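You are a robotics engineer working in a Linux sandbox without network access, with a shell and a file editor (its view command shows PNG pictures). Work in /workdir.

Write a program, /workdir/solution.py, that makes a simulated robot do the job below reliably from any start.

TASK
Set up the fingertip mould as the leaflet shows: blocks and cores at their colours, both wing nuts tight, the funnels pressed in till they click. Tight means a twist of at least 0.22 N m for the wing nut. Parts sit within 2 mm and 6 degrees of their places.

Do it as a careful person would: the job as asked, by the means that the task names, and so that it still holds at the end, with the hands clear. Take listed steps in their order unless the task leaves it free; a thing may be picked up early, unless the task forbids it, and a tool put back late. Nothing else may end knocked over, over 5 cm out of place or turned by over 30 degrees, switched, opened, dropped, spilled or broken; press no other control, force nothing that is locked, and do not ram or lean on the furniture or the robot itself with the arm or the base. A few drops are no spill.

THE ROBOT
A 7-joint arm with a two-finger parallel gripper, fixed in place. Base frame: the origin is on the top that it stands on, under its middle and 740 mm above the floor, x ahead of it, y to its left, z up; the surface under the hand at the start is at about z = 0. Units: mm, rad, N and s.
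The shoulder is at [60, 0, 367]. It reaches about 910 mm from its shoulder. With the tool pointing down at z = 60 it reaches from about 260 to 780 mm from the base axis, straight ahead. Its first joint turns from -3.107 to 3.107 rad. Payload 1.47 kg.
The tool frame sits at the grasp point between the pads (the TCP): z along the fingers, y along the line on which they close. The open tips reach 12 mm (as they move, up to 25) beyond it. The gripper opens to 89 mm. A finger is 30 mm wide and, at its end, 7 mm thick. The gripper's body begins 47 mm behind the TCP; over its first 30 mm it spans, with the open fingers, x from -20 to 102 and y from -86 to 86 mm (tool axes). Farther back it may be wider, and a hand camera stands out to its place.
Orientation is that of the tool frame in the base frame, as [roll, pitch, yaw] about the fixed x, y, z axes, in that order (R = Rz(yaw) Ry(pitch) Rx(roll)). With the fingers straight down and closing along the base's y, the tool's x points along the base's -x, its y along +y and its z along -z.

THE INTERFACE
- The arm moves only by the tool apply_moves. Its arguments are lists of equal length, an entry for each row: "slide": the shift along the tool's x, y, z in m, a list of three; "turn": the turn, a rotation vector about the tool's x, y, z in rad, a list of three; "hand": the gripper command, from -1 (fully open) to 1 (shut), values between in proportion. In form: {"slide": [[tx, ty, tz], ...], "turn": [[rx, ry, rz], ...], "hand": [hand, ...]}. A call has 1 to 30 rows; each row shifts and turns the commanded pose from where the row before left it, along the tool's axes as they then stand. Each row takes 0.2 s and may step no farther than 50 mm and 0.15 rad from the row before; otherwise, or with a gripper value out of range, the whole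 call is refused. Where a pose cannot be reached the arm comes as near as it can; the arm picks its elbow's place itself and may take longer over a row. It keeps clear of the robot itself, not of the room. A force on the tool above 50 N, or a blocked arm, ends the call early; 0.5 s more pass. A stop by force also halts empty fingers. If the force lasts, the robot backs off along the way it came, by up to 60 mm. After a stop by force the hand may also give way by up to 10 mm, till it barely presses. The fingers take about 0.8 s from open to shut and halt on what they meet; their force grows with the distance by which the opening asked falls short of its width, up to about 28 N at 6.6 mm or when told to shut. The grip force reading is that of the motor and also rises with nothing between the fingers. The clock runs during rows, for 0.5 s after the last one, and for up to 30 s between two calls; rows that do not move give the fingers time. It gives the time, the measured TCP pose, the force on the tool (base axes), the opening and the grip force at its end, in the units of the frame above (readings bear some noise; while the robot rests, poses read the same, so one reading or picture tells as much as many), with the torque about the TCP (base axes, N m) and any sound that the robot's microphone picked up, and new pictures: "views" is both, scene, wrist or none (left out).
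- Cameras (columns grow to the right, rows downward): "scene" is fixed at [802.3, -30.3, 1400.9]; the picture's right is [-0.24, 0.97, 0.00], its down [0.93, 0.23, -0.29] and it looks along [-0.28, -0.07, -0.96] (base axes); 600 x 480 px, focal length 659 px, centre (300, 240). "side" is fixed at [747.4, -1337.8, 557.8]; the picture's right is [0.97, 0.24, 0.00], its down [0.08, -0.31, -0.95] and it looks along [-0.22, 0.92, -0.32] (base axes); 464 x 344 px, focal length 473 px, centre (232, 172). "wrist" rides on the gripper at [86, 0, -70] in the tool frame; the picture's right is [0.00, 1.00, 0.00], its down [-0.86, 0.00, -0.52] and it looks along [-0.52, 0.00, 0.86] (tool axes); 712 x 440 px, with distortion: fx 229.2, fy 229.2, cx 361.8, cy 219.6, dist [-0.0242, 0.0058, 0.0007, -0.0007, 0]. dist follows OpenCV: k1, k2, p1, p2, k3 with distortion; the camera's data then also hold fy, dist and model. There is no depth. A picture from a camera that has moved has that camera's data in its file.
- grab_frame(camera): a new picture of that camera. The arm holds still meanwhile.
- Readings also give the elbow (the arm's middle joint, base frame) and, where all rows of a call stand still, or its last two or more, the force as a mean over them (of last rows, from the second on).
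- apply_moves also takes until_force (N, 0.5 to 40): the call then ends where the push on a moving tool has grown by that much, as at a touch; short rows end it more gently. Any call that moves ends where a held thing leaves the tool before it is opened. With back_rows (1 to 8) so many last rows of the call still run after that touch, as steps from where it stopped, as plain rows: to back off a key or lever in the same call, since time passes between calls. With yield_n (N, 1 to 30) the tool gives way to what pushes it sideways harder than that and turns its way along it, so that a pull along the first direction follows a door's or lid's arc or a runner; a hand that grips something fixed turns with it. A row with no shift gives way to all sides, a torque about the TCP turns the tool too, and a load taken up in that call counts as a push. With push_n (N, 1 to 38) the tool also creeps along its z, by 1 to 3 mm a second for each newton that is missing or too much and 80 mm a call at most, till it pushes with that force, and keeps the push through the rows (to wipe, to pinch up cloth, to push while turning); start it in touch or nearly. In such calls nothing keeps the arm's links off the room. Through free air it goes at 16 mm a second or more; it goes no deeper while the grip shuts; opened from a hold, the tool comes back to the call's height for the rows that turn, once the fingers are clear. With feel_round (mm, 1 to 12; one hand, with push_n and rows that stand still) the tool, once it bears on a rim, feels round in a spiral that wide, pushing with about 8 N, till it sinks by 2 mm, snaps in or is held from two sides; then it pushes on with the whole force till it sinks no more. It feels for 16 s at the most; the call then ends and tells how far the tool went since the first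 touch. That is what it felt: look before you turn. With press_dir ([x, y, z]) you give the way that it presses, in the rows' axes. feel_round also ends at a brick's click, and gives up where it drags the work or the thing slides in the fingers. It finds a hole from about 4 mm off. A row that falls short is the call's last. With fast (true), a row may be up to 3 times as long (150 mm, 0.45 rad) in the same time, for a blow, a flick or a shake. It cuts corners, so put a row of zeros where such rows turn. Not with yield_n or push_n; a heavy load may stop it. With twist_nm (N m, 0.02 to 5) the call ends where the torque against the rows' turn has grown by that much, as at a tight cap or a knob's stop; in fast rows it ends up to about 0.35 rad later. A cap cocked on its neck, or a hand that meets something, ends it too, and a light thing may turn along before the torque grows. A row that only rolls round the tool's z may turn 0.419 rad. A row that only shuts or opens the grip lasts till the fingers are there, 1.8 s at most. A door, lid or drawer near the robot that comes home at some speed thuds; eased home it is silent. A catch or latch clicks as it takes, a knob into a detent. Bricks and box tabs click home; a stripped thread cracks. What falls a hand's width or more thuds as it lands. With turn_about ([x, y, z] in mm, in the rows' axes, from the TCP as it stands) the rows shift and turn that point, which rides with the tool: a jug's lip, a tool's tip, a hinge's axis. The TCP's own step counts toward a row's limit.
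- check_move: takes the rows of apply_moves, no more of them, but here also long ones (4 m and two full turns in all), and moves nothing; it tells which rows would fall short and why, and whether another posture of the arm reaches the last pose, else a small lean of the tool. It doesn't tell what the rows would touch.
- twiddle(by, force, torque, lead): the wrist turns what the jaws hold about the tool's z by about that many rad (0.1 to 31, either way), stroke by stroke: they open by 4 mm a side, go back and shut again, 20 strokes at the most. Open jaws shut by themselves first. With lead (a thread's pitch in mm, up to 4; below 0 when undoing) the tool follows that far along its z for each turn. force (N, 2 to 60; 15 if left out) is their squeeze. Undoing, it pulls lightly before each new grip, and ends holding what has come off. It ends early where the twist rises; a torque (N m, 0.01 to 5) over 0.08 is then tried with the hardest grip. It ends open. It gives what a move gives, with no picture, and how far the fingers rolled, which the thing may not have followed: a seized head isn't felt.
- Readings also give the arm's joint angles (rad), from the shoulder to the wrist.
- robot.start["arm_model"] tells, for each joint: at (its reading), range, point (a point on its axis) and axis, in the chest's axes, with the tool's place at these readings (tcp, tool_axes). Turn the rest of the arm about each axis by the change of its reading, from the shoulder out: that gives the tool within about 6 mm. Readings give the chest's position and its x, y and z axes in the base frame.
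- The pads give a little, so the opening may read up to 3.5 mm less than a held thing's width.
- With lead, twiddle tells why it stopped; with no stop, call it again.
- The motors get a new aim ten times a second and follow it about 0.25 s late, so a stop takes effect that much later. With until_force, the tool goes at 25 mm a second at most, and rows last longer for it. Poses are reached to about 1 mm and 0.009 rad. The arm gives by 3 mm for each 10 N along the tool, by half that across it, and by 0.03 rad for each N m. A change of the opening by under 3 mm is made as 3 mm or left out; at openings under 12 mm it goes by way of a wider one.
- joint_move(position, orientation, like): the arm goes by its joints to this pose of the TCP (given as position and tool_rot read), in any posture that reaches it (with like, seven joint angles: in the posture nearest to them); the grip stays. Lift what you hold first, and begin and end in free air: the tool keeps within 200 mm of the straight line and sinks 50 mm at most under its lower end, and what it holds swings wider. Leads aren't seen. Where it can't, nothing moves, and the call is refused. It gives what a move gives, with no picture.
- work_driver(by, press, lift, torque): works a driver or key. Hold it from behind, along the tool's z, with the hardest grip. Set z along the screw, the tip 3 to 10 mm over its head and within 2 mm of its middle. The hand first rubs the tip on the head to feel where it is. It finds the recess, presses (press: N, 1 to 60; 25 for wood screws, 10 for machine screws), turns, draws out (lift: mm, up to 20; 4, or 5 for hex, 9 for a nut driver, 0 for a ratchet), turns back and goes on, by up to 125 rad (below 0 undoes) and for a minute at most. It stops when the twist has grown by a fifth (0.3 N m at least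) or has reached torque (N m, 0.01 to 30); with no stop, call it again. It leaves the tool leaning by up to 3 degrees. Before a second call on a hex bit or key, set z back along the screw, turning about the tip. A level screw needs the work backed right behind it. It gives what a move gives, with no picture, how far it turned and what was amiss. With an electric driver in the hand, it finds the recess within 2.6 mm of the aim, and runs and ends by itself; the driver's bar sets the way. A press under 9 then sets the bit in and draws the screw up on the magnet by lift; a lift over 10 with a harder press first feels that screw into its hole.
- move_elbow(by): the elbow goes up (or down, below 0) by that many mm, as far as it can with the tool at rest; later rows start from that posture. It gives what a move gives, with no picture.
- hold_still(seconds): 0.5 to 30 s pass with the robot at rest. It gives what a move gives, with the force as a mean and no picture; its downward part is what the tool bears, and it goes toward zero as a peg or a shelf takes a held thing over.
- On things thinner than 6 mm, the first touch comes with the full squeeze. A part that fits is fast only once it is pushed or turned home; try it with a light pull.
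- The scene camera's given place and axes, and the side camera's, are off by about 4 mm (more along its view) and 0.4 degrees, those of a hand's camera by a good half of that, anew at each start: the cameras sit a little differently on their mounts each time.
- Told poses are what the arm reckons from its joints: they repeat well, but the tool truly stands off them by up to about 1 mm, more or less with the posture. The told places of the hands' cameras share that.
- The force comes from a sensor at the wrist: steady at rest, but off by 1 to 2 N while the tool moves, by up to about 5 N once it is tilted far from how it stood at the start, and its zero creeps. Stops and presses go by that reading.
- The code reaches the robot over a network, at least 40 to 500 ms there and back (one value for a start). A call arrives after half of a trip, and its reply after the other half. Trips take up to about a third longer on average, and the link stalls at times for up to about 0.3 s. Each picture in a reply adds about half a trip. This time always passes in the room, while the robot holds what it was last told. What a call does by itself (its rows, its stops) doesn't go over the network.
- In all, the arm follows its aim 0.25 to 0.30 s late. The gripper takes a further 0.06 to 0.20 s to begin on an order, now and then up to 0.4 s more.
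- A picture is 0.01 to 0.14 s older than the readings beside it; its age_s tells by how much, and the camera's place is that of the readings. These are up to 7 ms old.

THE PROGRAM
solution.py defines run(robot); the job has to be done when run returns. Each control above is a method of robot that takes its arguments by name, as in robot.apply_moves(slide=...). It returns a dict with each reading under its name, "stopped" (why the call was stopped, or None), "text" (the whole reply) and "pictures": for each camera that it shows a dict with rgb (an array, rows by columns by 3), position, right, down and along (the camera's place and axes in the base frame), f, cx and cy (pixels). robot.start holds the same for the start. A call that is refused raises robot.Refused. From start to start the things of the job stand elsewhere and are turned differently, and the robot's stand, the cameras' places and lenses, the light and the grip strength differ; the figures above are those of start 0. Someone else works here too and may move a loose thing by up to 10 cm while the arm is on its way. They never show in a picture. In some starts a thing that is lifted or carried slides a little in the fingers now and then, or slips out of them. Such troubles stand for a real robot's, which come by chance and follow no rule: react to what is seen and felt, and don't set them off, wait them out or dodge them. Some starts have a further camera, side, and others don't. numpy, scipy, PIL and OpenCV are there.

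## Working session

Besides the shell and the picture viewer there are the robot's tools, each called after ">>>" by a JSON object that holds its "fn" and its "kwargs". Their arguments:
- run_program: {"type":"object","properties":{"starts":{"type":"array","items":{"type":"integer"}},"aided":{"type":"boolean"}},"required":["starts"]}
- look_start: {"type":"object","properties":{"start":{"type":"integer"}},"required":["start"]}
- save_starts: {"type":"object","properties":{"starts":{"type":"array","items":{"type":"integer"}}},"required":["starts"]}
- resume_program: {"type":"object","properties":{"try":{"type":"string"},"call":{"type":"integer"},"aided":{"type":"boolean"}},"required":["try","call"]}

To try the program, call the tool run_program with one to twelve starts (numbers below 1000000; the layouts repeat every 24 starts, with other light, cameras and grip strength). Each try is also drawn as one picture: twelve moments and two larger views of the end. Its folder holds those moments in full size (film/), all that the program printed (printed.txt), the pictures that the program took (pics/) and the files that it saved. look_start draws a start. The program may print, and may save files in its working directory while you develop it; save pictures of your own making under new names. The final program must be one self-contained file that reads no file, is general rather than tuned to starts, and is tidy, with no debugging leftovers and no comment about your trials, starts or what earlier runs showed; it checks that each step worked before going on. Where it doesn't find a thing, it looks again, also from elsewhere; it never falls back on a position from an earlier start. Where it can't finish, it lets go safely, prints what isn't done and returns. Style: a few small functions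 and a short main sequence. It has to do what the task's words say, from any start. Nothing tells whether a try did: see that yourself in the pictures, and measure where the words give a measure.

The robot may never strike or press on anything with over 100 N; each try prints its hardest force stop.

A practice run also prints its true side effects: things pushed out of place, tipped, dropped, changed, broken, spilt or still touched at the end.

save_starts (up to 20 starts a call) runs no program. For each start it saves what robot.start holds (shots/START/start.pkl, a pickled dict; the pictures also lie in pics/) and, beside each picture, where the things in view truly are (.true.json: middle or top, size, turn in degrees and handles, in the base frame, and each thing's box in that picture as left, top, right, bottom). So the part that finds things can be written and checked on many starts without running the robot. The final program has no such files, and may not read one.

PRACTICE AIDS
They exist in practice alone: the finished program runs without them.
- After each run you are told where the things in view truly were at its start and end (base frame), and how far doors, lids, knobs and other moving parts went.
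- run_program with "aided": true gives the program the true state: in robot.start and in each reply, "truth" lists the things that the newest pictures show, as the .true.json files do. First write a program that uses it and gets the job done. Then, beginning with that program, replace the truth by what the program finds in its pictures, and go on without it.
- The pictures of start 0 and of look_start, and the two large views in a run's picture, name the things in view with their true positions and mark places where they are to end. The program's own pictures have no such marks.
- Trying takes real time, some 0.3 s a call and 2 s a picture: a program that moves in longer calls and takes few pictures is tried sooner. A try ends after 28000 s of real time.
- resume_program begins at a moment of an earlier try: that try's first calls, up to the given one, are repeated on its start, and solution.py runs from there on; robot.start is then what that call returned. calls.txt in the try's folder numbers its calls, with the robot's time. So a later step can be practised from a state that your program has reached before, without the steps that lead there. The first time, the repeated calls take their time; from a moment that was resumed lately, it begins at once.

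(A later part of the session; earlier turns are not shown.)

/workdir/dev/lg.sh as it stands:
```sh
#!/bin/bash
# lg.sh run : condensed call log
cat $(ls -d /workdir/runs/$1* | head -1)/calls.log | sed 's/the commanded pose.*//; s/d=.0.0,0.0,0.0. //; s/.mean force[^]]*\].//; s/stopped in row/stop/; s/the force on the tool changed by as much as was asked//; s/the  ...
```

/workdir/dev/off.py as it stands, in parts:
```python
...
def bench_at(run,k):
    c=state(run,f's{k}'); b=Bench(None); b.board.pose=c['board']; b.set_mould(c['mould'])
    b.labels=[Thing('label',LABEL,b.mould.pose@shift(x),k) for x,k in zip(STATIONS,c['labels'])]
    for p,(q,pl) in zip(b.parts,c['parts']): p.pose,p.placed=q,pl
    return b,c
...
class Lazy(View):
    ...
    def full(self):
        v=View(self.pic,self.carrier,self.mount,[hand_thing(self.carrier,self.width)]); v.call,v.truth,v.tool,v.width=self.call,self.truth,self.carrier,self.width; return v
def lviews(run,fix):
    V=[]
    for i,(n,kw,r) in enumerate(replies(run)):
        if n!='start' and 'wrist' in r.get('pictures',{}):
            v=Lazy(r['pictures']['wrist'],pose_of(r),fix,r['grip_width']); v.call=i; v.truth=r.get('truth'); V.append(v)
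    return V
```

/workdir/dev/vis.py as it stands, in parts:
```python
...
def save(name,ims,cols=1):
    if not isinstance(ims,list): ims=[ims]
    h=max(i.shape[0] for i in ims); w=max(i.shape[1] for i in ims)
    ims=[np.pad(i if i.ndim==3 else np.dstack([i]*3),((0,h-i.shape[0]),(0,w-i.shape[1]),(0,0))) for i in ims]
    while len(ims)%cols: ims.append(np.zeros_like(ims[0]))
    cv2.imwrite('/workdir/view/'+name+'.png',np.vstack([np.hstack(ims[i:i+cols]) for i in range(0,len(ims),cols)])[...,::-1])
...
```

View /workdir/runs/047_start40/film.png

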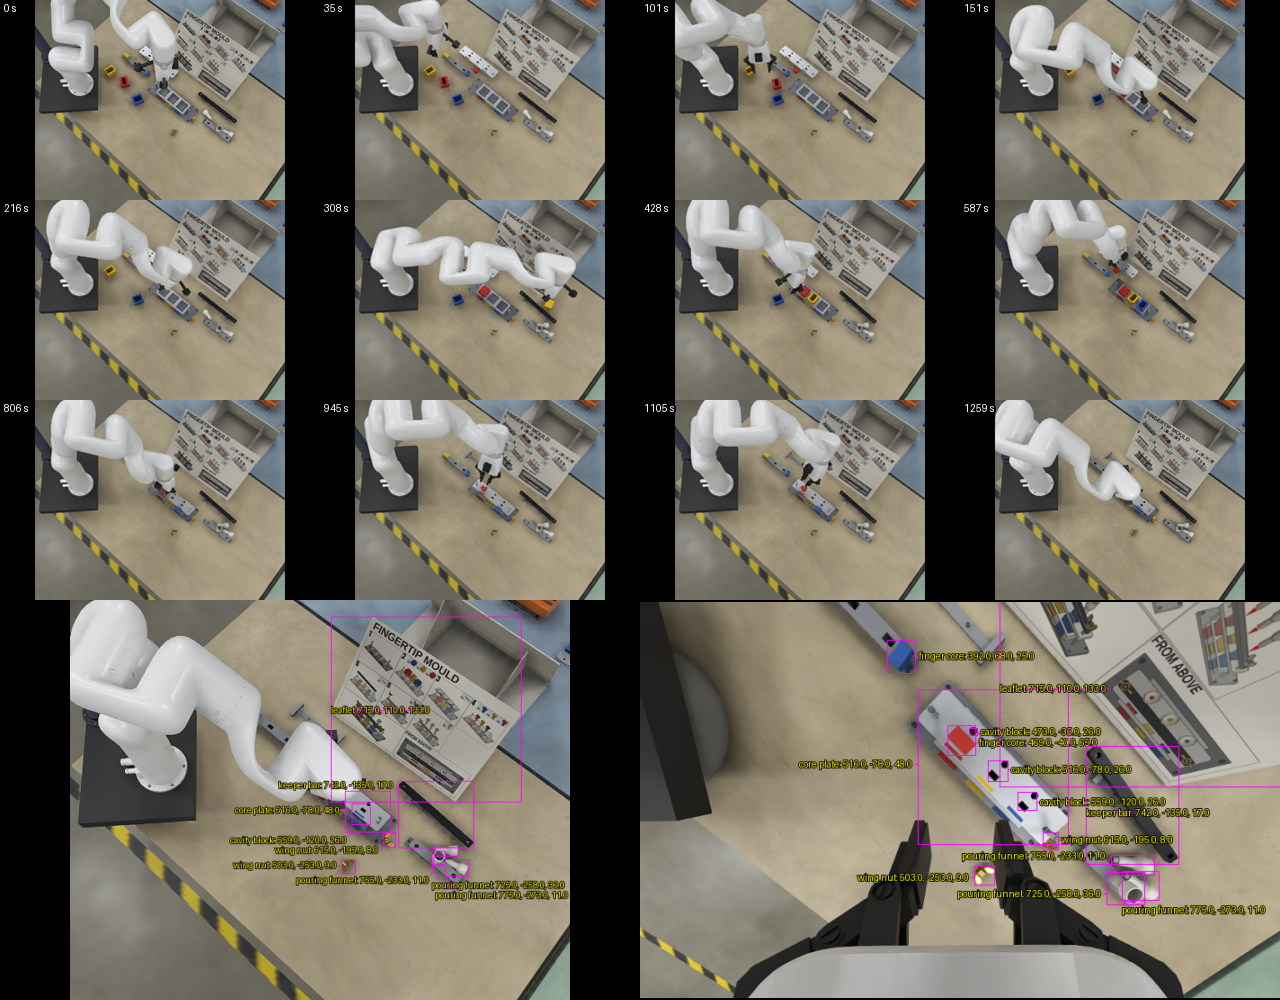

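```bash
cd /workdir/dev; sed -n 38,158p /tmp/l40 | grep "#"; cat > t9.py <<'E'
from off import *
b,c=bench_at('047_start40',2)
V=[v for v in lviews('047_start40',c['fix'])]
print([v.call for v in V][:60], c['call'])
sel=[v for v in V if 55<v.call<c['call']+2]
ims=[]
for v in sel:
    f=v.full(); t=[t for t in v.truth if t['name']=='cavity block']
    print(v.call,[(x.get('middle'),{k:x[k] for k in x if k not in('name','middle','box','size')}) for x in t][:1])
    ims.append(cv2.resize(f.rgb.astype(np.uint8),None,fx=.6,fy=.6))
vis.save('a',ims,3)
E
python3 t9.py
```

```text
  # ===== 1 put red block
  # locate red block (([265.85,  33.69,  18.65]), 0)
  # fit yellow block 0.95 [-0.1  -0.24  0.2 ] [ 0.04  0.24 -0.26]
  # fit blue block 0.85 [-0.2   0.05  0.35] [-0.16 -0.36  0.06]
  # fit blue core 0.7 [-0.13 -0.1  -0.1 ] [ 0.08 -0.28 -0.1 ]
  # fit yellow core 0.87 [ 0.05 -0.41  0.23] [-2.22  0.61 -0.95]
  # plan red block 4 cost 2.7 w50 open66.0 rel60.0 lean -15,-15 tcp[ 4.81  0.   36.95] 2.8s
  # fit red block 0.0 [ 0.25 -0.41 -0.  ] [-0.   -0.   -0.03]
  # locate red block (([331.56,  19.02,  18.65]), 0)
  # locate red block (([331.28,  19.33,  18.65]), 0)
  # fit blue core 0.73 [-0.03  0.   -0.19] [ 0.12 -0.39 -0.2 ]
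  # fit blue block 0.79 [-0.1   0.26 -0.11] [ 0.56  0.45 -0.21]
  # fit red core 0.83 [ 0.    0.37 -0.17] [ 0.79 -0.25  0.07]
  # fit yellow block 0.91 [-0.46  0.42 -0.22] [-0.22  0.02  0.1 ]
  # plan red block 4 cost 2.0 w50 open66.0 rel60.0 lean 0,0 tcp[ 0.    0.   40.08] 2.6s
  # fit red block 0.96 [-0.19 -0.39 -0.67] [-0.17  0.55  0.02]
  # fit red block 0.9 [-0.19 -0.03  0.58] [-0.02 -0.14  0.06]
  # DROP red block [475.5 -37.7 100.2]
  # TROUBLE dropped for the test
  # locate red block (([471.07, -32.82,  36.05]), 20)
  # fit core plate 0.75 [ 0.15 -0.11 -0.36] [-0.01  0.29  0.04]
  # fit red core 0.81 [-0.26 -0.4   0.45] [0.21 0.16 0.61]
  # fit blue block 0.78 [-0.01 -0.35 -0.46] [-0.02 -0.19 -0.12]
  # fit blue core 0.67 [ 0.16 -0.03 -0.09] [ 0.6  -0.41 -0.65]
  # plan red block 4 cost 2.1 w50 open66.0 rel60.0 lean -5,15 tcp[ 4.81  0.   36.95] 2.7s
  # fit red block 0.38 [-0.31  0.17 -0.12] [-0.09 -0.11 -0.12]
  # locate red block (([471.41, -33.11,  35.4 ]), 59)
  # fit core plate 0.78 [-0.34 -0.34  0.47] [-0.74  0.65  0.06]
  # fit red core 0.76 [-0.1   0.12 -0.23] [-0.09  0.44 -1.66]
  # fit blue block 0.81 [-0.53 -0.17 -0.27] [-0.29  0.08  0.22]
  # fit blue core 0.76 [-0.12  0.53 -0.16] [-0.21  0.17  0.63]
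  # plan red block 4 cost 2.9 w50 open66.0 rel60.0 lean 44,-15 tcp[-10.99   0.    36.84] 1.7s
  # fit red block 0.69 [-0.56  0.2  -0.23] [-0.06  0.07 -0.75]
  # fit red block 0.42 [-0.55  0.02 -0.57] [ 0.03 -0.55 -0.12]
  # fit red block 0.5 [-0.19  0.06 -5.83] [ 0.   -0.08 -0.02]
  # fit red block 0.5 [-0.24  0.07 -9.2 ] [-0.   -0.12 -0.01]
  # fit red block 0.39 [  0.26  -0.   -10.6 ] [ 0.    1.17 -0.01]
  # fit red block 0.24 [-0.6   0.   -4.78] [ 0.    0.43 -0.  ]
  # fit red block 0.0 [-0.12 -0.   -0.63] [ 0.   -0.01  0.  ]
  # fit red block 0.49 [-0.21  0.09 -3.  ] [ 0.06 -0.11 -0.18]
  # fit red block 0.19 [0.06 0.01 0.01] [-0.   -0.02  0.  ]
  # fit red block 0.33 [ 0.01 -0.06 -2.35] [ 0.   -0.86  0.  ]
  # fit red block 0.12 [-0.11  0.03 -0.51] [-0.   -0.21 -0.  ]
  # fit red block 0.07 [-0.09  0.03  1.76] [ 0.  -0.1 -0. ]
  # fit red block 0.09 [-0.12  0.03 -0.89] [-0.   -0.14  0.  ]
  # fit red block 0.1 [-0.12  0.03 -0.51] [-0.   -0.14  0.  ]
  # fit red block 0.36 [ 0.88  0.07 -0.11] [ 0.19 -1.51 -0.14]
  # fit mould 0.81 [-0.06  0.09  0.04] [-0.02  0.   -0.  ]
  # fit red block 0.65 [-0.55  0.58 -1.21] [ 0.04 -0.14 -0.44]
  # attempts 4
  # ===== 2 put yellow block
[3, 5, 7, 9, 11, 13, 15, 17, 19, 21, 23, 25, 28, 30, 32, 34, 36, 38, 40, 43, 47, 57, 59, 61, 64, 67, 69, 71, 74, 78, 83, 89, 92, 94, 96, 102, 106, 122, 126, 128, 130, 133, 136, 140, 144, 149, 156, 158, 160, 165, 169, 179, 185, 187, 189, 191, 195, 199, 208, 210] 89
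57 [(None, {'centre': [471.0, -33.0, 36.0], 'yaw': -44.0, 'tilt': 123, 'foot_top_z': [8.0, 65.0]})]
59 [(None, {'centre': [471.0, -33.0, 36.0], 'yaw': -44.0, 'tilt': 123, 'foot_top_z': [8.0, 65.0]})]
61 [(None, {'centre': [471.0, -33.0, 36.0], 'yaw': -44.0, 'tilt': 123, 'foot_top_z': [8.0, 65.0]})]
64 [(None, {'centre': [471.0, -33.0, 36.0], 'yaw': -44.0, 'tilt': 123, 'foot_top_z': [8.0, 65.0]})]
67 [(None, {'centre': [471.0, -33.0, 36.0], 'yaw': -44.0, 'tilt': 123, 'foot_top_z': [8.0, 65.0]})]
69 [(None, {'centre': [471.0, -33.0, 36.0], 'yaw': -44.0, 'tilt': 123, 'foot_top_z': [8.0, 65.0]})]
71 [(None, {'centre': [471.0, -33.0, 36.0], 'yaw': -44.0, 'tilt': 123, 'foot_top_z': [8.0, 65.0]})]
74 [(None, {'centre': [471.0, -33.0, 36.0], 'yaw': -44.0, 'tilt': 123, 'foot_top_z': [8.0, 65.0]})]
78 [(None, {'centre': [471.0, -33.0, 36.0], 'yaw': -44.0, 'tilt': 123, 'foot_top_z': [8.0, 65.0]})]
83 [(None, {'centre': [474.0, -36.0, 59.0], 'yaw': 135.0, 'tilt': 178, 'foot_top_z': [41.0, 78.0]})]
89 [(None, {'centre': [473.0, -35.0, 26.0], 'yaw': 134.0, 'tilt': 180, 'foot_top_z': [8.0, 44.0]})]
```

View /workdir/view/a.png

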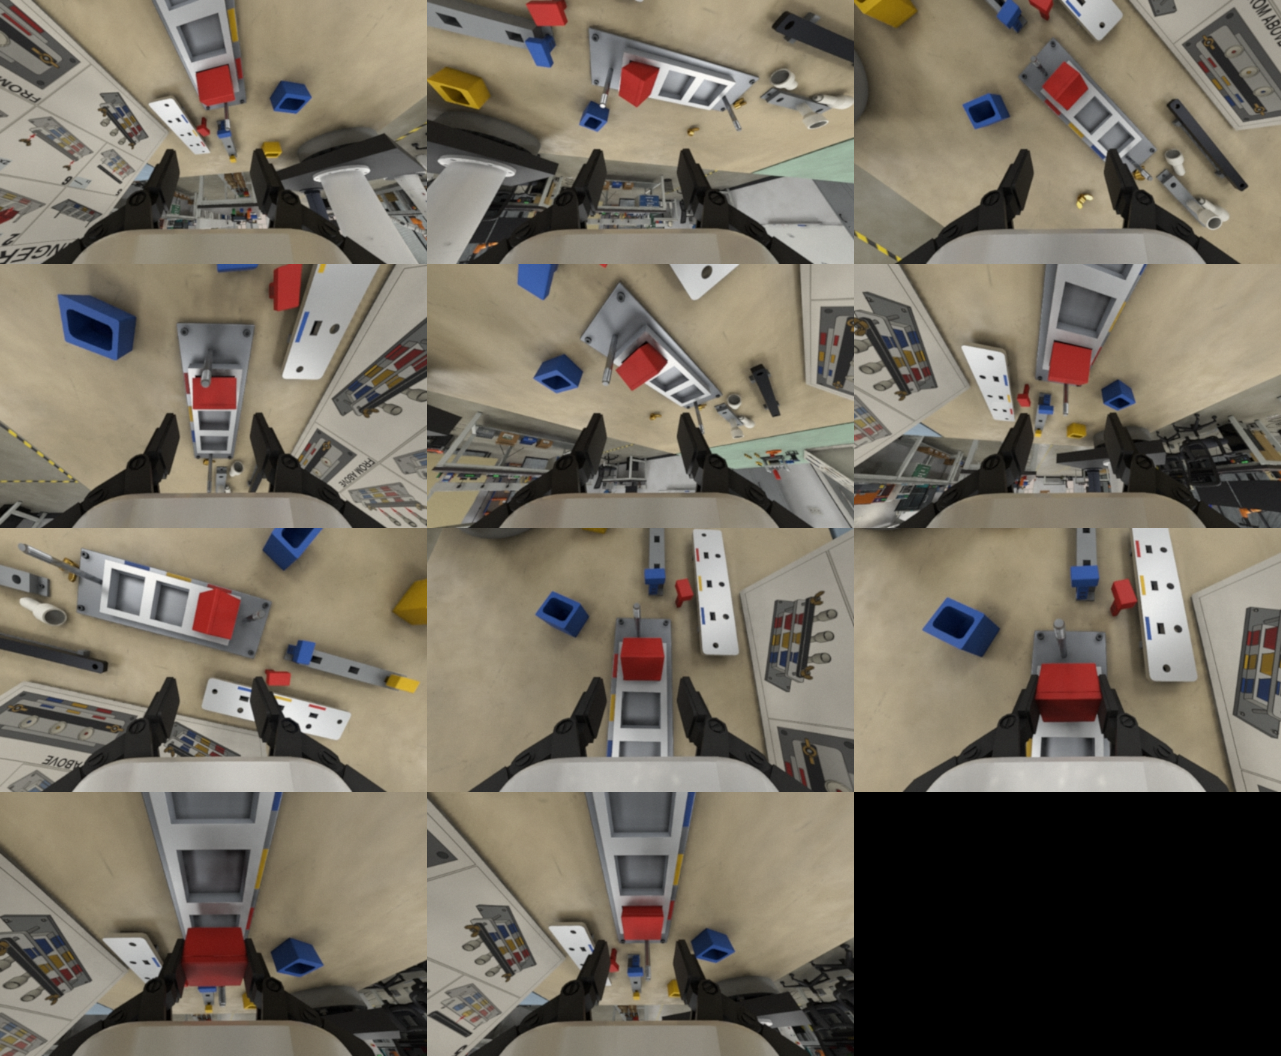

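```bash
cd /workdir/dev; ./lg.sh 047_start44 > /tmp/l44; n=$(grep -n "DROP keeper" /tmp/l44 | cut -d: -f1); tail -n +$n /tmp/l44 | grep "#" | head -50; tail -5 ../runs/047_start44/printed.txt
```

```text
  # DROP keeper bar [ 435.6 -112.3  110.5]
  # TROUBLE dropped for the test
  # locate keeper bar (([ 459.47, -107.02,    8.9 ]), 90)
  # fit funnel 0.93 [ 0.03 -0.01 -0.06] [-0.14  0.5  -0.08]
  # plan keeper bar 2 None 0.0s
  # plan keeper bar 96 None 0.0s
  # locate keeper bar (([ 459.26, -140.05,    8.9 ]), 90)
  # fit funnel 0.89 [ 0.03 -0.01  0.28] [-0.11 -0.01  0.04]
  # fit funnel 0.83 [-0.18 -0.01 -0.03] [ 0.14  0.44 -0.32]
  # plan keeper bar 2 None 0.0s
  # plan keeper bar 96 None 0.0s
  # locate keeper bar (([ 459.19, -172.15,    8.9 ]), 90)
  # fit funnel 0.92 [-0.17  0.3  -0.42] [ 0.05 -0.37 -0.02]
  # fit funnel 0.9 [-0.42  0.86 -0.09] [-0.01 -0.21  0.23]
  # plan keeper bar 2 None 0.0s
  # plan keeper bar 96 None 0.0s
  # locate keeper bar (([ 459.26, -207.24,    8.9 ]), 90)
  # fit funnel 0.9 [ 0.27 -0.07  0.38] [ 0.    0.25 -0.  ]
  # fit funnel 0.91 [ 0.56 -0.37  0.05] [ 0.   -0.03 -0.12]
  # plan keeper bar 2 None 0.0s
  # plan keeper bar 96 None 0.0s
  # locate keeper bar (([ 458.72, -241.09,    8.9 ]), 90)
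  # fit funnel 0.85 [-0.14 -0.03  0.17] [ 0.01 -0.01 -0.14]
  # fit funnel 0.87 [ 0.11 -0.1  -0.04] [-0.1  -0.2  -0.19]
  # plan keeper bar 2 None 0.0s
  # plan keeper bar 96 None 0.0s
  # locate keeper bar (([ 471.96, -272.24,    8.9 ]), 90)
  # fit funnel 0.86 [-0.15 -0.17 -0.04] [0.08 0.33 0.33]
  # fit funnel 0.84 [-0.15  0.16 -0.03] [ 0.25 -0.58 -0.28]
  # plan keeper bar 2 None 0.0s
  # plan keeper bar 96 None 0.0s
  # locate keeper bar (([ 496.22, -296.57,    8.9 ]), 90)
  # fit funnel 0.8 [ 0.18  0.2  -0.13] [-0.12 -0.23 -0.11]
  # plan keeper bar 2 None 0.0s
  # plan keeper bar 96 None 0.0s
  # locate keeper bar (([ 525.72, -308.54,    8.9 ]), 90)
  # plan keeper bar 2 None 0.0s
  # plan keeper bar 96 None 0.0s
  # locate keeper bar (([ 558.67, -320.27,    8.46]), 83)
  # plan keeper bar 2 None 0.0s
  # plan keeper bar 96 None 0.0s
  # locate keeper bar (([ 570.02, -352.27,    8.9 ]), 90)
  # plan keeper bar 2 None 0.0s
  # plan keeper bar 96 None 0.0s
  # locate keeper bar (([ 556.35, -320.49,    8.9 ]), 90)
  # plan keeper bar 2 None 0.0s
  # plan keeper bar 96 None 0.0s
yellow core: dropped for the test
blue core: dropped for the test
keeper bar: dropped for the test
Stopped: gave up on the keeper bar. Not done: lay bar, fit nuts, fit funnels
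calls 682 time 1466 cpu 437
```

View /workdir/runs/047_start44/film.png

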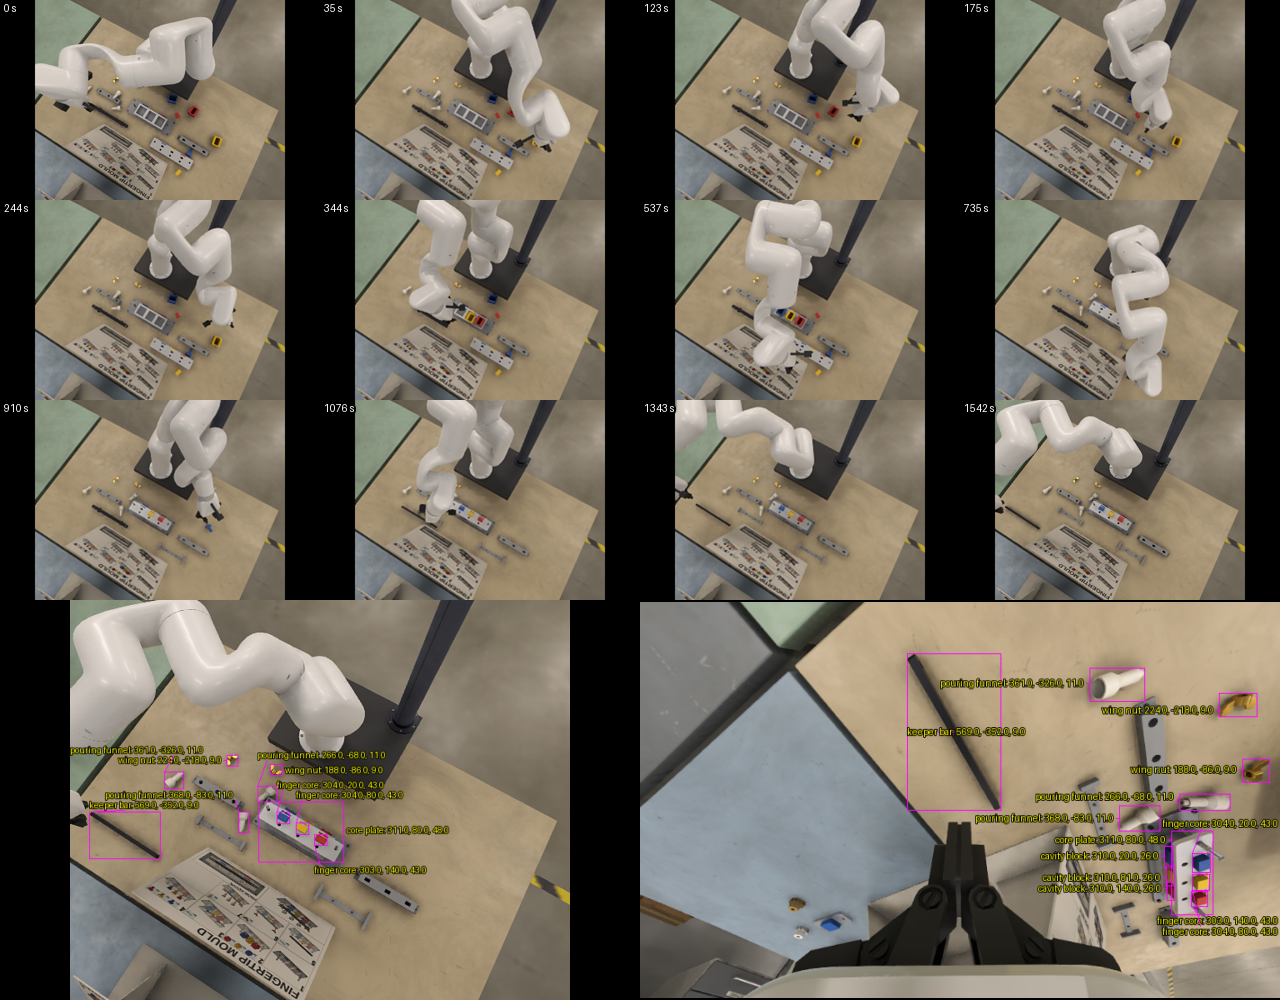

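```bash
cd /workdir/dev; ./lg.sh 047_start33 > /tmp/l33; n=$(grep -n "===== .* put wing nut" /tmp/l33 | tail -1 | cut -d: -f1); tail -n +$n /tmp/l33 | grep "#\|stop" | grep -v "fit " | cut -c1-170 | head -90; tail -8 ../runs/047_start33/printed.txt
```

```text
  # ===== 9 put wing nut
  # locate wing nut (([ 214.71, -131.67,    8.3 ]), 90)
  # plan wing nut 12 None 0.2s
  # plan wing nut 384 cost 6.0 w39.2 open55.2 rel49.2 lean 0,58 tcp[ 0.   17.43 16.5 ] 2.4s
  # DROP wing nut [445.2 448.7 283.9]
  # TROUBLE dropped for the test
  # locate wing nut (([367.9 , 620.41,   7.38]), 118)
  # locate wing nut (([368.62, 619.75,   7.38]), 118)
  # plan wing nut 12 None 0.0s
  # plan wing nut 384 None 0.4s
  # plan wing nut 96 cost 3.7 w39.2 open55.2 rel49.2 lean 2,30 tcp[ 0.   22.26 14.7 ] 1.3s
579 until_force=4.0 n=6 d=[-4.3,0,7.4] h=1.0 -> [198.4,416.2,31.4] [-1.7,0,0.1] [-0.01,-0.24,0.12] 39.6 ["stop 6: ; 
  # locate wing nut (([201.43, 420.32,   8.3 ]), 90)
  # plan wing nut 12 None 0.1s
  # plan wing nut 384 cost 6.1 w38.3 open54.3 rel48.3 lean 0,60 tcp[-4.67 14.8  24.5 ] 10.0s
602 until_force=4.0 n=6 d=[-7.2,1.4,4.3] h=1.0 -> [205.1,421.5,34.1] [-1.7,-2.6,0.2] [0.22,-0.07,-0.42] 38.5 ["stop 6: ; 
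  # locate wing nut (([207.25, 412.43,  10.9 ]), 0)
  # plan wing nut 12 cost 0.6 w39.2 open55.2 rel49.2 lean -8,-8 tcp[ 0.    1.49 27.83] 2.5s
622 joint  -> [299.6,227.3,132.7] [-1.4,0.2,-0.5] [0.01,-0.18,0] 0.0 ['stopped: the held thing left the tool; 
  # TROUBLE the part slipped out of the fingers
  # locate wing nut (([252.14, 359.6 ,  10.9 ]), 180)
  # locate wing nut (([251.54, 359.37,  10.9 ]), 180)
  # plan wing nut 12 None 0.0s
  # plan wing nut 384 None 0.3s
  # plan wing nut 96 None 4.4s
642 until_force=3.0 n=9 d=[0,0,13] h=1.0 -> [252.3,360.7,45] [-0.6,1.3,0.6] [-0.17,-0.07,-0.02] 0.0 ["stop 9: ; 
  # locate wing nut (([225.56, 372.47,  10.9 ]), 180)
  # plan wing nut 12 None 0.0s
  # plan wing nut 384 None 0.3s
  # plan wing nut 96 None 4.8s
656 until_force=3.0 n=9 d=[0,0,13] h=1.0 -> [226.5,373.6,44.8] [-0.6,0.5,1] [-0.1,-0.06,-0.01] 0.0 ["stop 9: ; 
  # locate wing nut (([202.2 , 396.35,  10.9 ]), 180)
  # plan wing nut 12 None 0.0s
  # plan wing nut 384 None 0.3s
  # plan wing nut 96 None 5.3s
670 until_force=3.0 n=9 d=[0,0,13] h=1.0 -> [203.5,397.5,44.7] [-0.6,1.2,0] [-0.16,-0.1,-0.01] 0.0 ["stop 9: ; 
  # locate wing nut (([172.52, 409.63,  10.9 ]), 180)
  # plan wing nut 12 None 0.0s
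  # plan wing nut 384 None 0.3s
  # plan wing nut 96 None 9.2s
684 until_force=3.0 n=9 d=[0,0,13] h=1.0 -> [173.4,410.6,44.9] [-0.8,1.1,0.5] [-0.15,-0.09,-0.01] 0.0 ["stop 9: ; 
686 until_force=15 n=12 d=[27.8,-21.3,0] h=1.0 -> [173.7,410.3,45] [-0.8,1.2,0.8] [-0.19,-0.11,-0.01] 0.0 ['stop 2: the force on the tool passed its limit at 50 N (the re
  # locate wing nut (([173.02, 409.75,  10.9 ]), 180)
  # plan wing nut 12 None 0.0s
  # plan wing nut 384 None 0.3s
  # plan wing nut 96 None 6.4s
698 until_force=3.0 n=9 d=[0,0,13] h=1.0 -> [173.6,410.7,44.7] [-1.1,0.9,0.7] [-0.16,-0.16,-0.02] 0.0 ["stop 9: ; 
700 until_force=15 n=12 d=[27.8,-21.3,0] h=1.0 -> [173.3,411.1,44.8] [-0.7,1,-0.2] [-0.13,-0.11,-0.01] 0.0 ['stop 3: the force on the tool passed its limit at 50 N (the r
  # locate wing nut (([173.06, 410.06,  10.9 ]), 180)
  # plan wing nut 12 None 0.0s
  # plan wing nut 384 None 0.2s
  # plan wing nut 96 None 5.8s
712 until_force=3.0 n=9 d=[0,0,13] h=1.0 -> [173.7,411.3,44.6] [-1.2,1,0.3] [-0.13,-0.16,-0.02] 0.0 ["stop 9: ; 
  # locate wing nut (([146.12, 422.15,  10.9 ]), 180)
  # plan wing nut 12 None 0.0s
  # plan wing nut 384 None 0.3s
  # plan wing nut 96 None 8.1s
726 until_force=3.0 n=9 d=[0,0,13] h=1.0 -> [147.3,423.6,44.7] [-0.5,1,0.8] [-0.19,-0.11,-0.02] 0.0 ["stop 9: ; 
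  # locate wing nut (([174.79, 411.79,  10.9 ]), 180)
  # plan wing nut 12 None 0.0s
  # plan wing nut 384 None 0.3s
  # plan wing nut 96 None 6.3s
740 until_force=3.0 n=9 d=[0,0,13] h=1.0 -> [175.9,413.6,44.6] [-0.6,1.3,0.1] [-0.19,-0.13,-0.01] 0.0 ["stop 9: ; 
red core: dropped for the test
yellow core: dropped for the test
blue core: dropped for the test
keeper bar: dropped for the test
wing nut: dropped for the test
wing nut: the part slipped out of the fingers
Stopped: gave up on the wing nut. Not done: fit nuts, fit funnels
calls 745 time 1672 cpu 507
```

View /workdir/runs/047_start33/film.png

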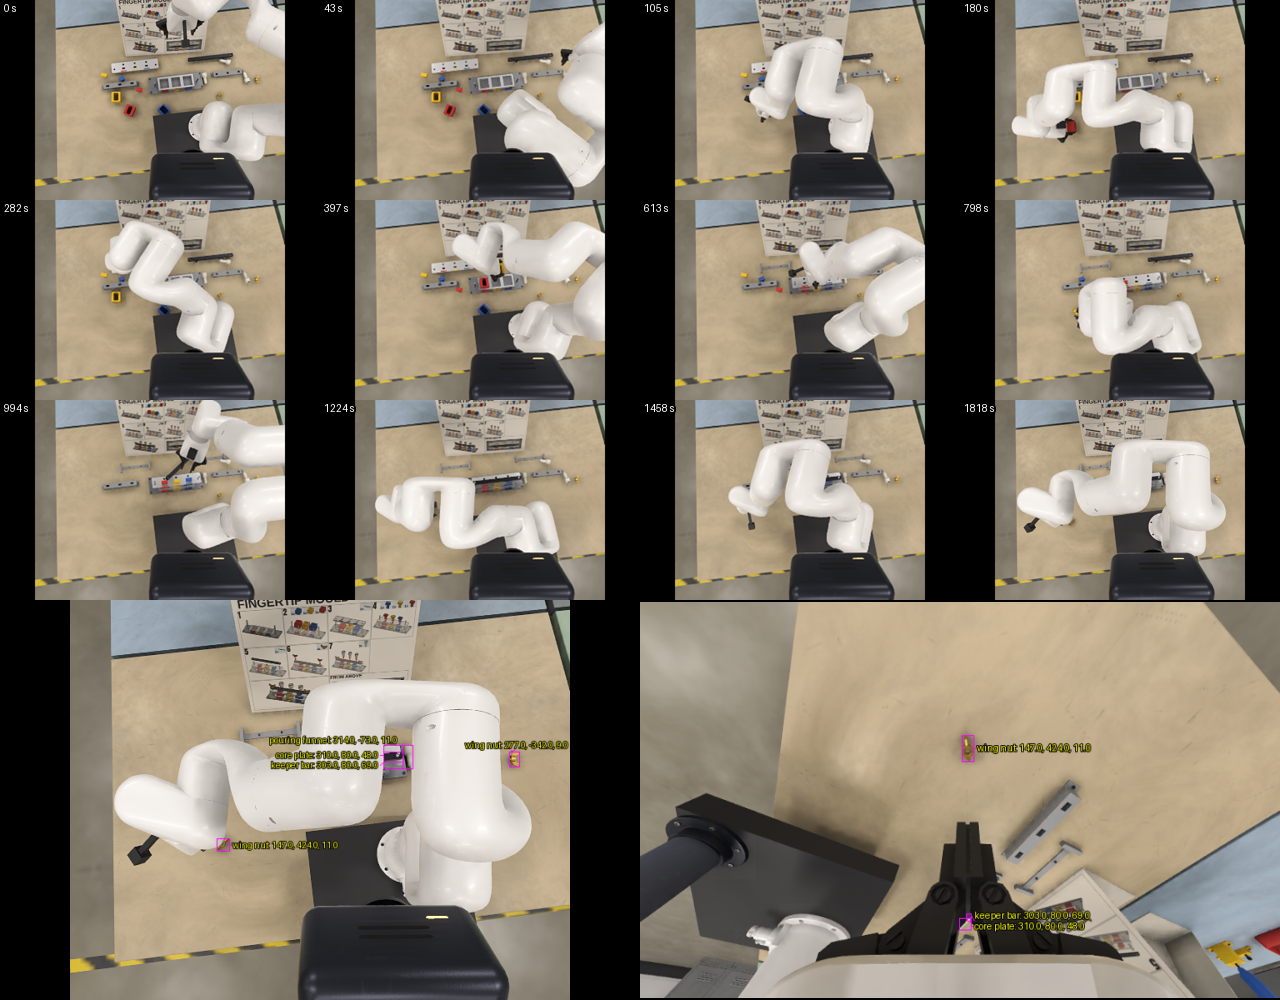

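```bash
cd /workdir/dev
cat src/4_kin*; cat t3.py
```

```text
# -------------------------------------------------------------------------------- kinematics

UPPER_ARM, FOREARM, WRIST = np.array([52.5, 0, 293]), np.array([-77.5, 0, 342.5]), np.array([-76, 0, 247])
FULL_WIDTH, CAMERA = 88.9, np.array([86.0, 0, -70])


def spin(axis, angles):
    """Rotation matrices about y (axis 1) or z (axis 2) for an array of angles."""
    i, j = (2, 0) if axis == 1 else (0, 1)
    matrices = np.zeros(np.shape(angles) + (3, 3))
    matrices[..., axis, axis] = 1
    matrices[..., i, i] = matrices[..., j, j] = np.cos(angles)
    matrices[..., j, i] = np.sin(angles)
    matrices[..., i, j] = -matrices[..., j, i]
    return matrices


class Kinematics:
    def __init__(self, start):
        self.shoulder = np.add(start["chest position"], start["arm_model"]["point"][1])
        self.low, self.high = np.array(start["arm_model"]["range"]).T
        self.refused = []

    def forward(self, joints):
        """Elbow, wrist and tool pose for joint angles (one set or many)."""
        q = np.moveaxis(np.asarray(joints, float), -1, 0)
        upper = spin(2, q[0]) @ spin(1, q[1]) @ spin(2, q[2])
        fore = upper @ spin(1, q[3])
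        last = fore @ spin(2, q[4]) @ spin(1, q[5])
        elbow = self.shoulder + upper @ UPPER_ARM
        wrist = elbow + fore @ FOREARM
        tool = np.tile(np.eye(4), q[0].shape + (1, 1))
        tool[..., :3, :3], tool[..., :3, 3] = last @ spin(2, q[6] + PI), wrist + last @ WRIST
        return elbow, wrist, tool

    def postures(self, tool, rolls=np.linspace(-3.0, 3.0, 61)):
        """All sets of joint angles that reach the pose with one of these angles of the last joint."""
        q7, branch = np.tile(rolls, 2), np.repeat([1, -1], len(rolls))
        last = tool[:3, :3] @ spin(2, -q7 - PI)
        line = tool[:3, 3] - last @ WRIST - self.shoulder
        a, b = norm(UPPER_ARM), norm(FOREARM)
        bend = (norm(line) ** 2 - a * a - b * b) / (2 * a * b)
        q4 = np.arccos(np.clip(bend, -1, 1)) + np.arcsin(UPPER_ARM[0] / a) - np.arcsin(FOREARM[0] / b)
        own_line, own_axis = unit(UPPER_ARM + spin(1, q4) @ FOREARM), spin(1, q4)[:, :, 2]
        line = unit(line)
        x, _, z = np.einsum("nij,ni->jn", last, line)
        cone = (own_line * own_axis).sum(1) / np.hypot(x, z)
        q6 = wrap(np.arctan2(-x, z) + branch * np.arccos(np.clip(cone, -1, 1)))
        fifth = last @ spin(1, -q6)

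        def triad(along, axis):
            normal = unit(np.cross(axis, along))
            return np.stack([along, normal, np.cross(along, normal)], -1)

        upper = triad(line, fifth[:, :, 2]) @ triad(own_line, own_axis).swapaxes(1, 2)
        roll = (upper @ spin(1, q4)).swapaxes(1, 2) @ fifth
        joints = np.column_stack([np.arctan2(upper[:, 1, 2], upper[:, 0, 2]), np.arccos(np.clip(upper[:, 2, 2], -1, 1)),
                                  np.arctan2(upper[:, 2, 1], -upper[:, 2, 0]), q4,
                                  np.arctan2(roll[:, 1, 0], roll[:, 0, 0]), q6, q7])
        joints = joints[(abs(bend) < 1) & (abs(cone) < 1)]
        mirrored = joints * [1, -1, 1, 1, 1, 1, 1]
        mirrored[:, [0, 2]] = wrap(mirrored[:, [0, 2]] + PI)
        joints = np.vstack([joints, mirrored])
        return joints[(self.slack(joints) > 0.02).all(1)]

    def slack(self, joints):
        """How far each joint is from its ends; the elbow's end is where the forearm comes near the shoulder."""
        slack = np.minimum(joints - self.low, self.high - joints)
        fold = np.interp(joints[..., 2], [0.5, 1.0, 1.6, 2.3], [3.05, 2.82, 2.75, 2.68]) - joints[..., 3]
        for refused in self.refused:
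            fold = np.minimum(fold, norm((joints - refused)[..., 1:]) - 0.1)
        slack[..., 3] = np.minimum(slack[..., 3], fold)
        return slack

    def raised(self, joints, height):
        """The posture nearest to this one in which the tool is moved straight up to that height, if it is lower."""
        tool = self.forward(joints)[2]
        postures = self.postures(shift(z=max(0, height - tool[2, 3])) @ tool, joints[6] + np.linspace(-0.4, 0.4, 17))
        return min(postures, key=lambda posture: norm(posture - joints), default=joints)

    def strain(self, joints):
        """How awkward postures are: near the joints' ends, stretched out, or with a low or twisted elbow."""
        _, q2, q3, q4, q5, _, _ = np.moveaxis(joints, -1, 0)
        return ((np.maximum(0, 1 - self.slack(joints) / 0.3) ** 2).sum(-1) + 1.5 * np.maximum(0, 1 - (q4 - 0.4) / 0.45) ** 2
                + 0.4 * q3 ** 2 + 0.15 * q5 ** 2 + 0.3 * np.maximum(0, -q2) ** 2)


def fingertip(width):
    """How far the fingers reach beyond the TCP at this opening."""
    return np.sqrt(55 ** 2 - (width / 2 - 9) ** 2) - 30.04


def hand_boxes(width):
    """The hand as boxes (lowest corner, highest corner) in the tool's frame; the fingers' ends come first."""
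    y, z = width / 2, fingertip(width)
    side = np.array([[[-15, y, z - 12], [15, y + 8, z]],
                     [[-15, y, z - 38], [15, y + 12, z - 12]],
                     [[-12, y, z - 52], [12, y + 24, z - 38]],
                     [[-18, 0, -100], [18, y + 40, z - 52]]])
    other_side = side.copy()
    other_side[:, :, 1] = -side[:, ::-1, 1]
    body = [[[-20, -50, -77], [20, 50, -47]], [[-38, -56, -150], [38, 56, -77]], [[20, -24, -105], [103, 24, -58]]]
    return np.concatenate([np.stack([side, other_side], 1).reshape(-1, 2, 3), body])


def box_distances(points, boxes):
    """For each box, how far the nearest of the points is from it (below 0: inside)."""
    if len(points) == 0:
        return np.full(len(boxes), np.inf)
    outside = np.maximum(boxes[:, :1] - points, points - boxes[:, 1:])
    return (norm(np.maximum(outside, 0)) + np.minimum(outside.max(2), 0)).min(1)


class Space:
    """The free space between the table and some things, for the arm with its hand and load."""

    def __init__(self, kinematics, things, load=None):
        self.kinematics, self.load = kinematics, load
        self.points = np.vstack([thing.cloud for thing in things])
        self.tree = cKDTree(self.points)

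    def near(self, place, radius):
        return self.points[norm(self.points - place) < radius]

    def posture(self, tools, start=None):
        """The cost of the best posture in which the arm can go through these poses, and its joints at the last."""
        joints, costs = None, 0.0
        for tool in tools:
            postures = self.kinematics.postures(tool)
            if len(postures) == 0:
                return np.inf, None
            room = self.arm_room(postures)
            strain = self.kinematics.strain(postures) + np.where(room > 0, np.maximum(0, 1 - room / 35) ** 2 * 2, np.inf)
            if joints is not None:
                steps = norm(postures[:, None] - joints)
                strain = strain + (costs + np.where(steps < 0.9, steps ** 2, np.inf)).min(1)
            joints, costs = postures, strain
        if start is not None:
            costs = costs + 0.1 * len(tools) * norm(joints - start)
        return costs.min() / len(tools), joints[costs.argmin()] if costs.min() < np.inf else None

    def gaps(self, tool, boxes):
        """For each of the boxes in the tool's frame, the distance to the nearest thing (exact up to 30)."""
        local = carry(inverse(tool), self.points)
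        near = ((local > boxes[:, 0].min(0) - 30) & (local < boxes[:, 1].max(0) + 30)).all(1)
        return box_distances(local[near], boxes)

    @staticmethod
    def heights(tool, boxes):
        return tool[2, 3] + np.minimum(*np.moveaxis(boxes * tool[2, :3], 1, 0)).sum(1)

    def arm_room(self, joints):
        """How far the arm's links keep from the things and the table, for one posture or many."""
        elbow, wrist, tool = self.kinematics.forward(joints)
        flange = tool[..., :3, 3] - 175 * tool[..., :3, 2]
        head = tool[..., :3, 3] - 240 * tool[..., :3, 2]
        balls = np.stack([0.7 * elbow + 0.3 * self.kinematics.shoulder, elbow, 0.67 * elbow + 0.33 * wrist,
                          0.33 * elbow + 0.67 * wrist, wrist, head, flange], -2)
        return (np.minimum(self.tree.query(balls)[0], balls[..., 2]) - [70, 80, 70, 70, 72, 58, 48]).min(-1)

    def hand_room(self, tool, width):
        """The least clearance of the hand and its load in this pose."""
        bodies = [(tool, hand_boxes(width))] + ([(tool @ self.load.pose, self.load.shape.boxes)] if self.load else [])
        return min(min(self.gaps(pose, boxes).min(), self.heights(pose, boxes).min()) for pose, boxes in bodies)

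    def room(self, joints, width):
        """The least clearance of arm, hand and load in this posture."""
        return min(self.arm_room(joints) + 10, self.hand_room(self.kinematics.forward(joints)[2], width),
                   23 + 300 * self.kinematics.slack(joints)[3])

    def route(self, start, goal, width, margin=22.0):
        """Postures between which the joints can turn evenly from start to goal, or None."""
        ends = [(end, min(margin, self.room(end, width) - 3)) for end in (start, goal)]
        if ends[1][1] < -2:
            return None

        def free(a, b):
            steps = np.linspace(a, b, int(abs(b - a)[:6].max() / 0.035 + abs(b - a)[6] / 0.15) + 3)[1:-1]
            order = np.argsort(np.arange(len(steps)) * 0.618 % 1)
            return all(self.room(q, width) > min([margin] + [room + 40 * abs(q - end).max() for end, room in ends])
                       for q in steps[order])

        if free(start, goal):
            return [goal]
        for height in (70, 100, 130, 170, 220):
            path = [start, self.kinematics.raised(start, height), self.kinematics.raised(goal, height), goal]
            if all(free(a, b) for a, b in zip(path, path[1:])):
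                return self.shorten(path, free)
        random, trees = np.random.default_rng(0), [[[start]], [[goal]]]
        for attempt in range(300):
            spread = 0.15 + attempt / 300
            via = start + (goal - start) * random.uniform() + random.normal(0, spread, 7) * [1, 1, 1, 1, 0.5, 1, 0.5]
            via = np.clip(via - [0, 0.15, 0, 0.15, 0, 0, 0], self.kinematics.low + 0.1, self.kinematics.high - 0.1)
            if self.room(via, width) < margin:
                continue
            paths = [min(tree, key=lambda path: norm(path[-1] - via)) for tree in trees]
            joined = [free(path[-1], via) for path in paths]
            if all(joined):
                return self.shorten(paths[0] + [via] + paths[1][::-1], free)
            for tree, path, ok in zip(trees, paths, joined):
                tree += [path + [via]] * ok
        return None

    @staticmethod
    def shorten(path, free):
        short, i = [], 0
        while i < len(path) - 1:
            i = next(j for j in range(len(path) - 1, i, -1) if j == i + 1 or free(path[i], path[j]))
            short.append(path[i])
        return short
"kinematic dry run of the whole job"
from off import *
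import time, sol
from multiprocessing import Pool
cv2.setNumThreads(1)
F=pickle.load(open('found.pkl','rb')); CAL=pickle.load(open('cals.pkl','rb'))
def bench(s):
    a=Arm.__new__(Arm); a.kinematics=Kinematics(truth.start(s)); b=Bench(a); b.board.pose=F[s][1]; b.set_mould(shift(z=-CAL[s]['mould'][2,3])@CAL[s]['mould'])
    for p,q in zip(b.parts,F[s][0]): p.pose=q
    return b
def ang(t): return np.degrees(np.arccos(-t[2,2]))*(1 if t[2,0]>0 else -1)
def seats(b):
    J=[(p,Seat(b.mould,shift(x,0,8),16)) for p,x in zip(b.blocks,STATIONS)]+[(b.plate,Seat(b.mould,shift(z=44),44))]+[(p,Seat(b.plate,shift(x,-7,-22),30)) for p,x in zip(b.cores,STATIONS)]
    return J+[(b.bar,Seat(b.mould,shift(0,-7,64),24))]+[(p,Seat(b.mould,shift(x,-7,81.3),6.7,True)) for p,x in zip(b.nuts,STUDS)]+[(p,Seat(b.plate,shift(x,14,1.8),6.2,True)) for p,x in zip(b.funnels,STATIONS)]
def settle(p,pose):
    p.pose=pose
    if p.kind is NUT_KIND and pose[2,2]>.8: p.pose=shift(*pose[:2,3])@turn(Z*heading(pose[:3,0]))
    p.pose=shift(z=-p.cloud[:,2].min())@p.pose; level_roll(p)
def one(s):
    b=bench(s); h=Hand(b.arm,b); out=f'{s}:'; t0=time.time()
    for p,seat in seats(b):
        if p.pose is None: continue
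        o=''; worst=0
        for k in range(6):
            level_roll(p); goals=seat.goals(p); pl=h.choose(p,goals,limit=9+2*k)
            if pl is None:
                worst=99
                for other in b.neighbours(p,45):
                    if other.shape.radius<100 and h.choose(p,[],other) and h.choose(other,[]): o+=' aside:'+other.name; settle(other,h.choose(other,[]).goal.pose); break
                else:
                    path=plan_drag(p,b.space(p))
                    if path is None: o+=' FAIL'; break
                    o+=' drag'; p.pose=shift(*(path[1]-path[2])[:2,3])@p.pose
                continue
            direct=pl.goal in goals; worst=max(worst,pl.cost,0 if direct else 5)
            o+=f' {"" if direct else "s"}{pl.cost:.1f}({ang(p.pose@pl.grasp):.0f},{ang(pl.goal.pose@pl.grasp):.0f})'
            if direct: break
            settle(p,pl.goal.pose)
        else: o+=' LOOP'
        if worst>=5: out+=f' |{p.kind.name.split()[-1][:2]}'+o
        p.pose=seat.support.pose@seat.place; p.placed=True
    print(out,round(time.time()-t0),flush=True)
if __name__=='__main__': Pool(2).map(one,[int(a) for a in sys.argv[1:]] or range(24),1)
```

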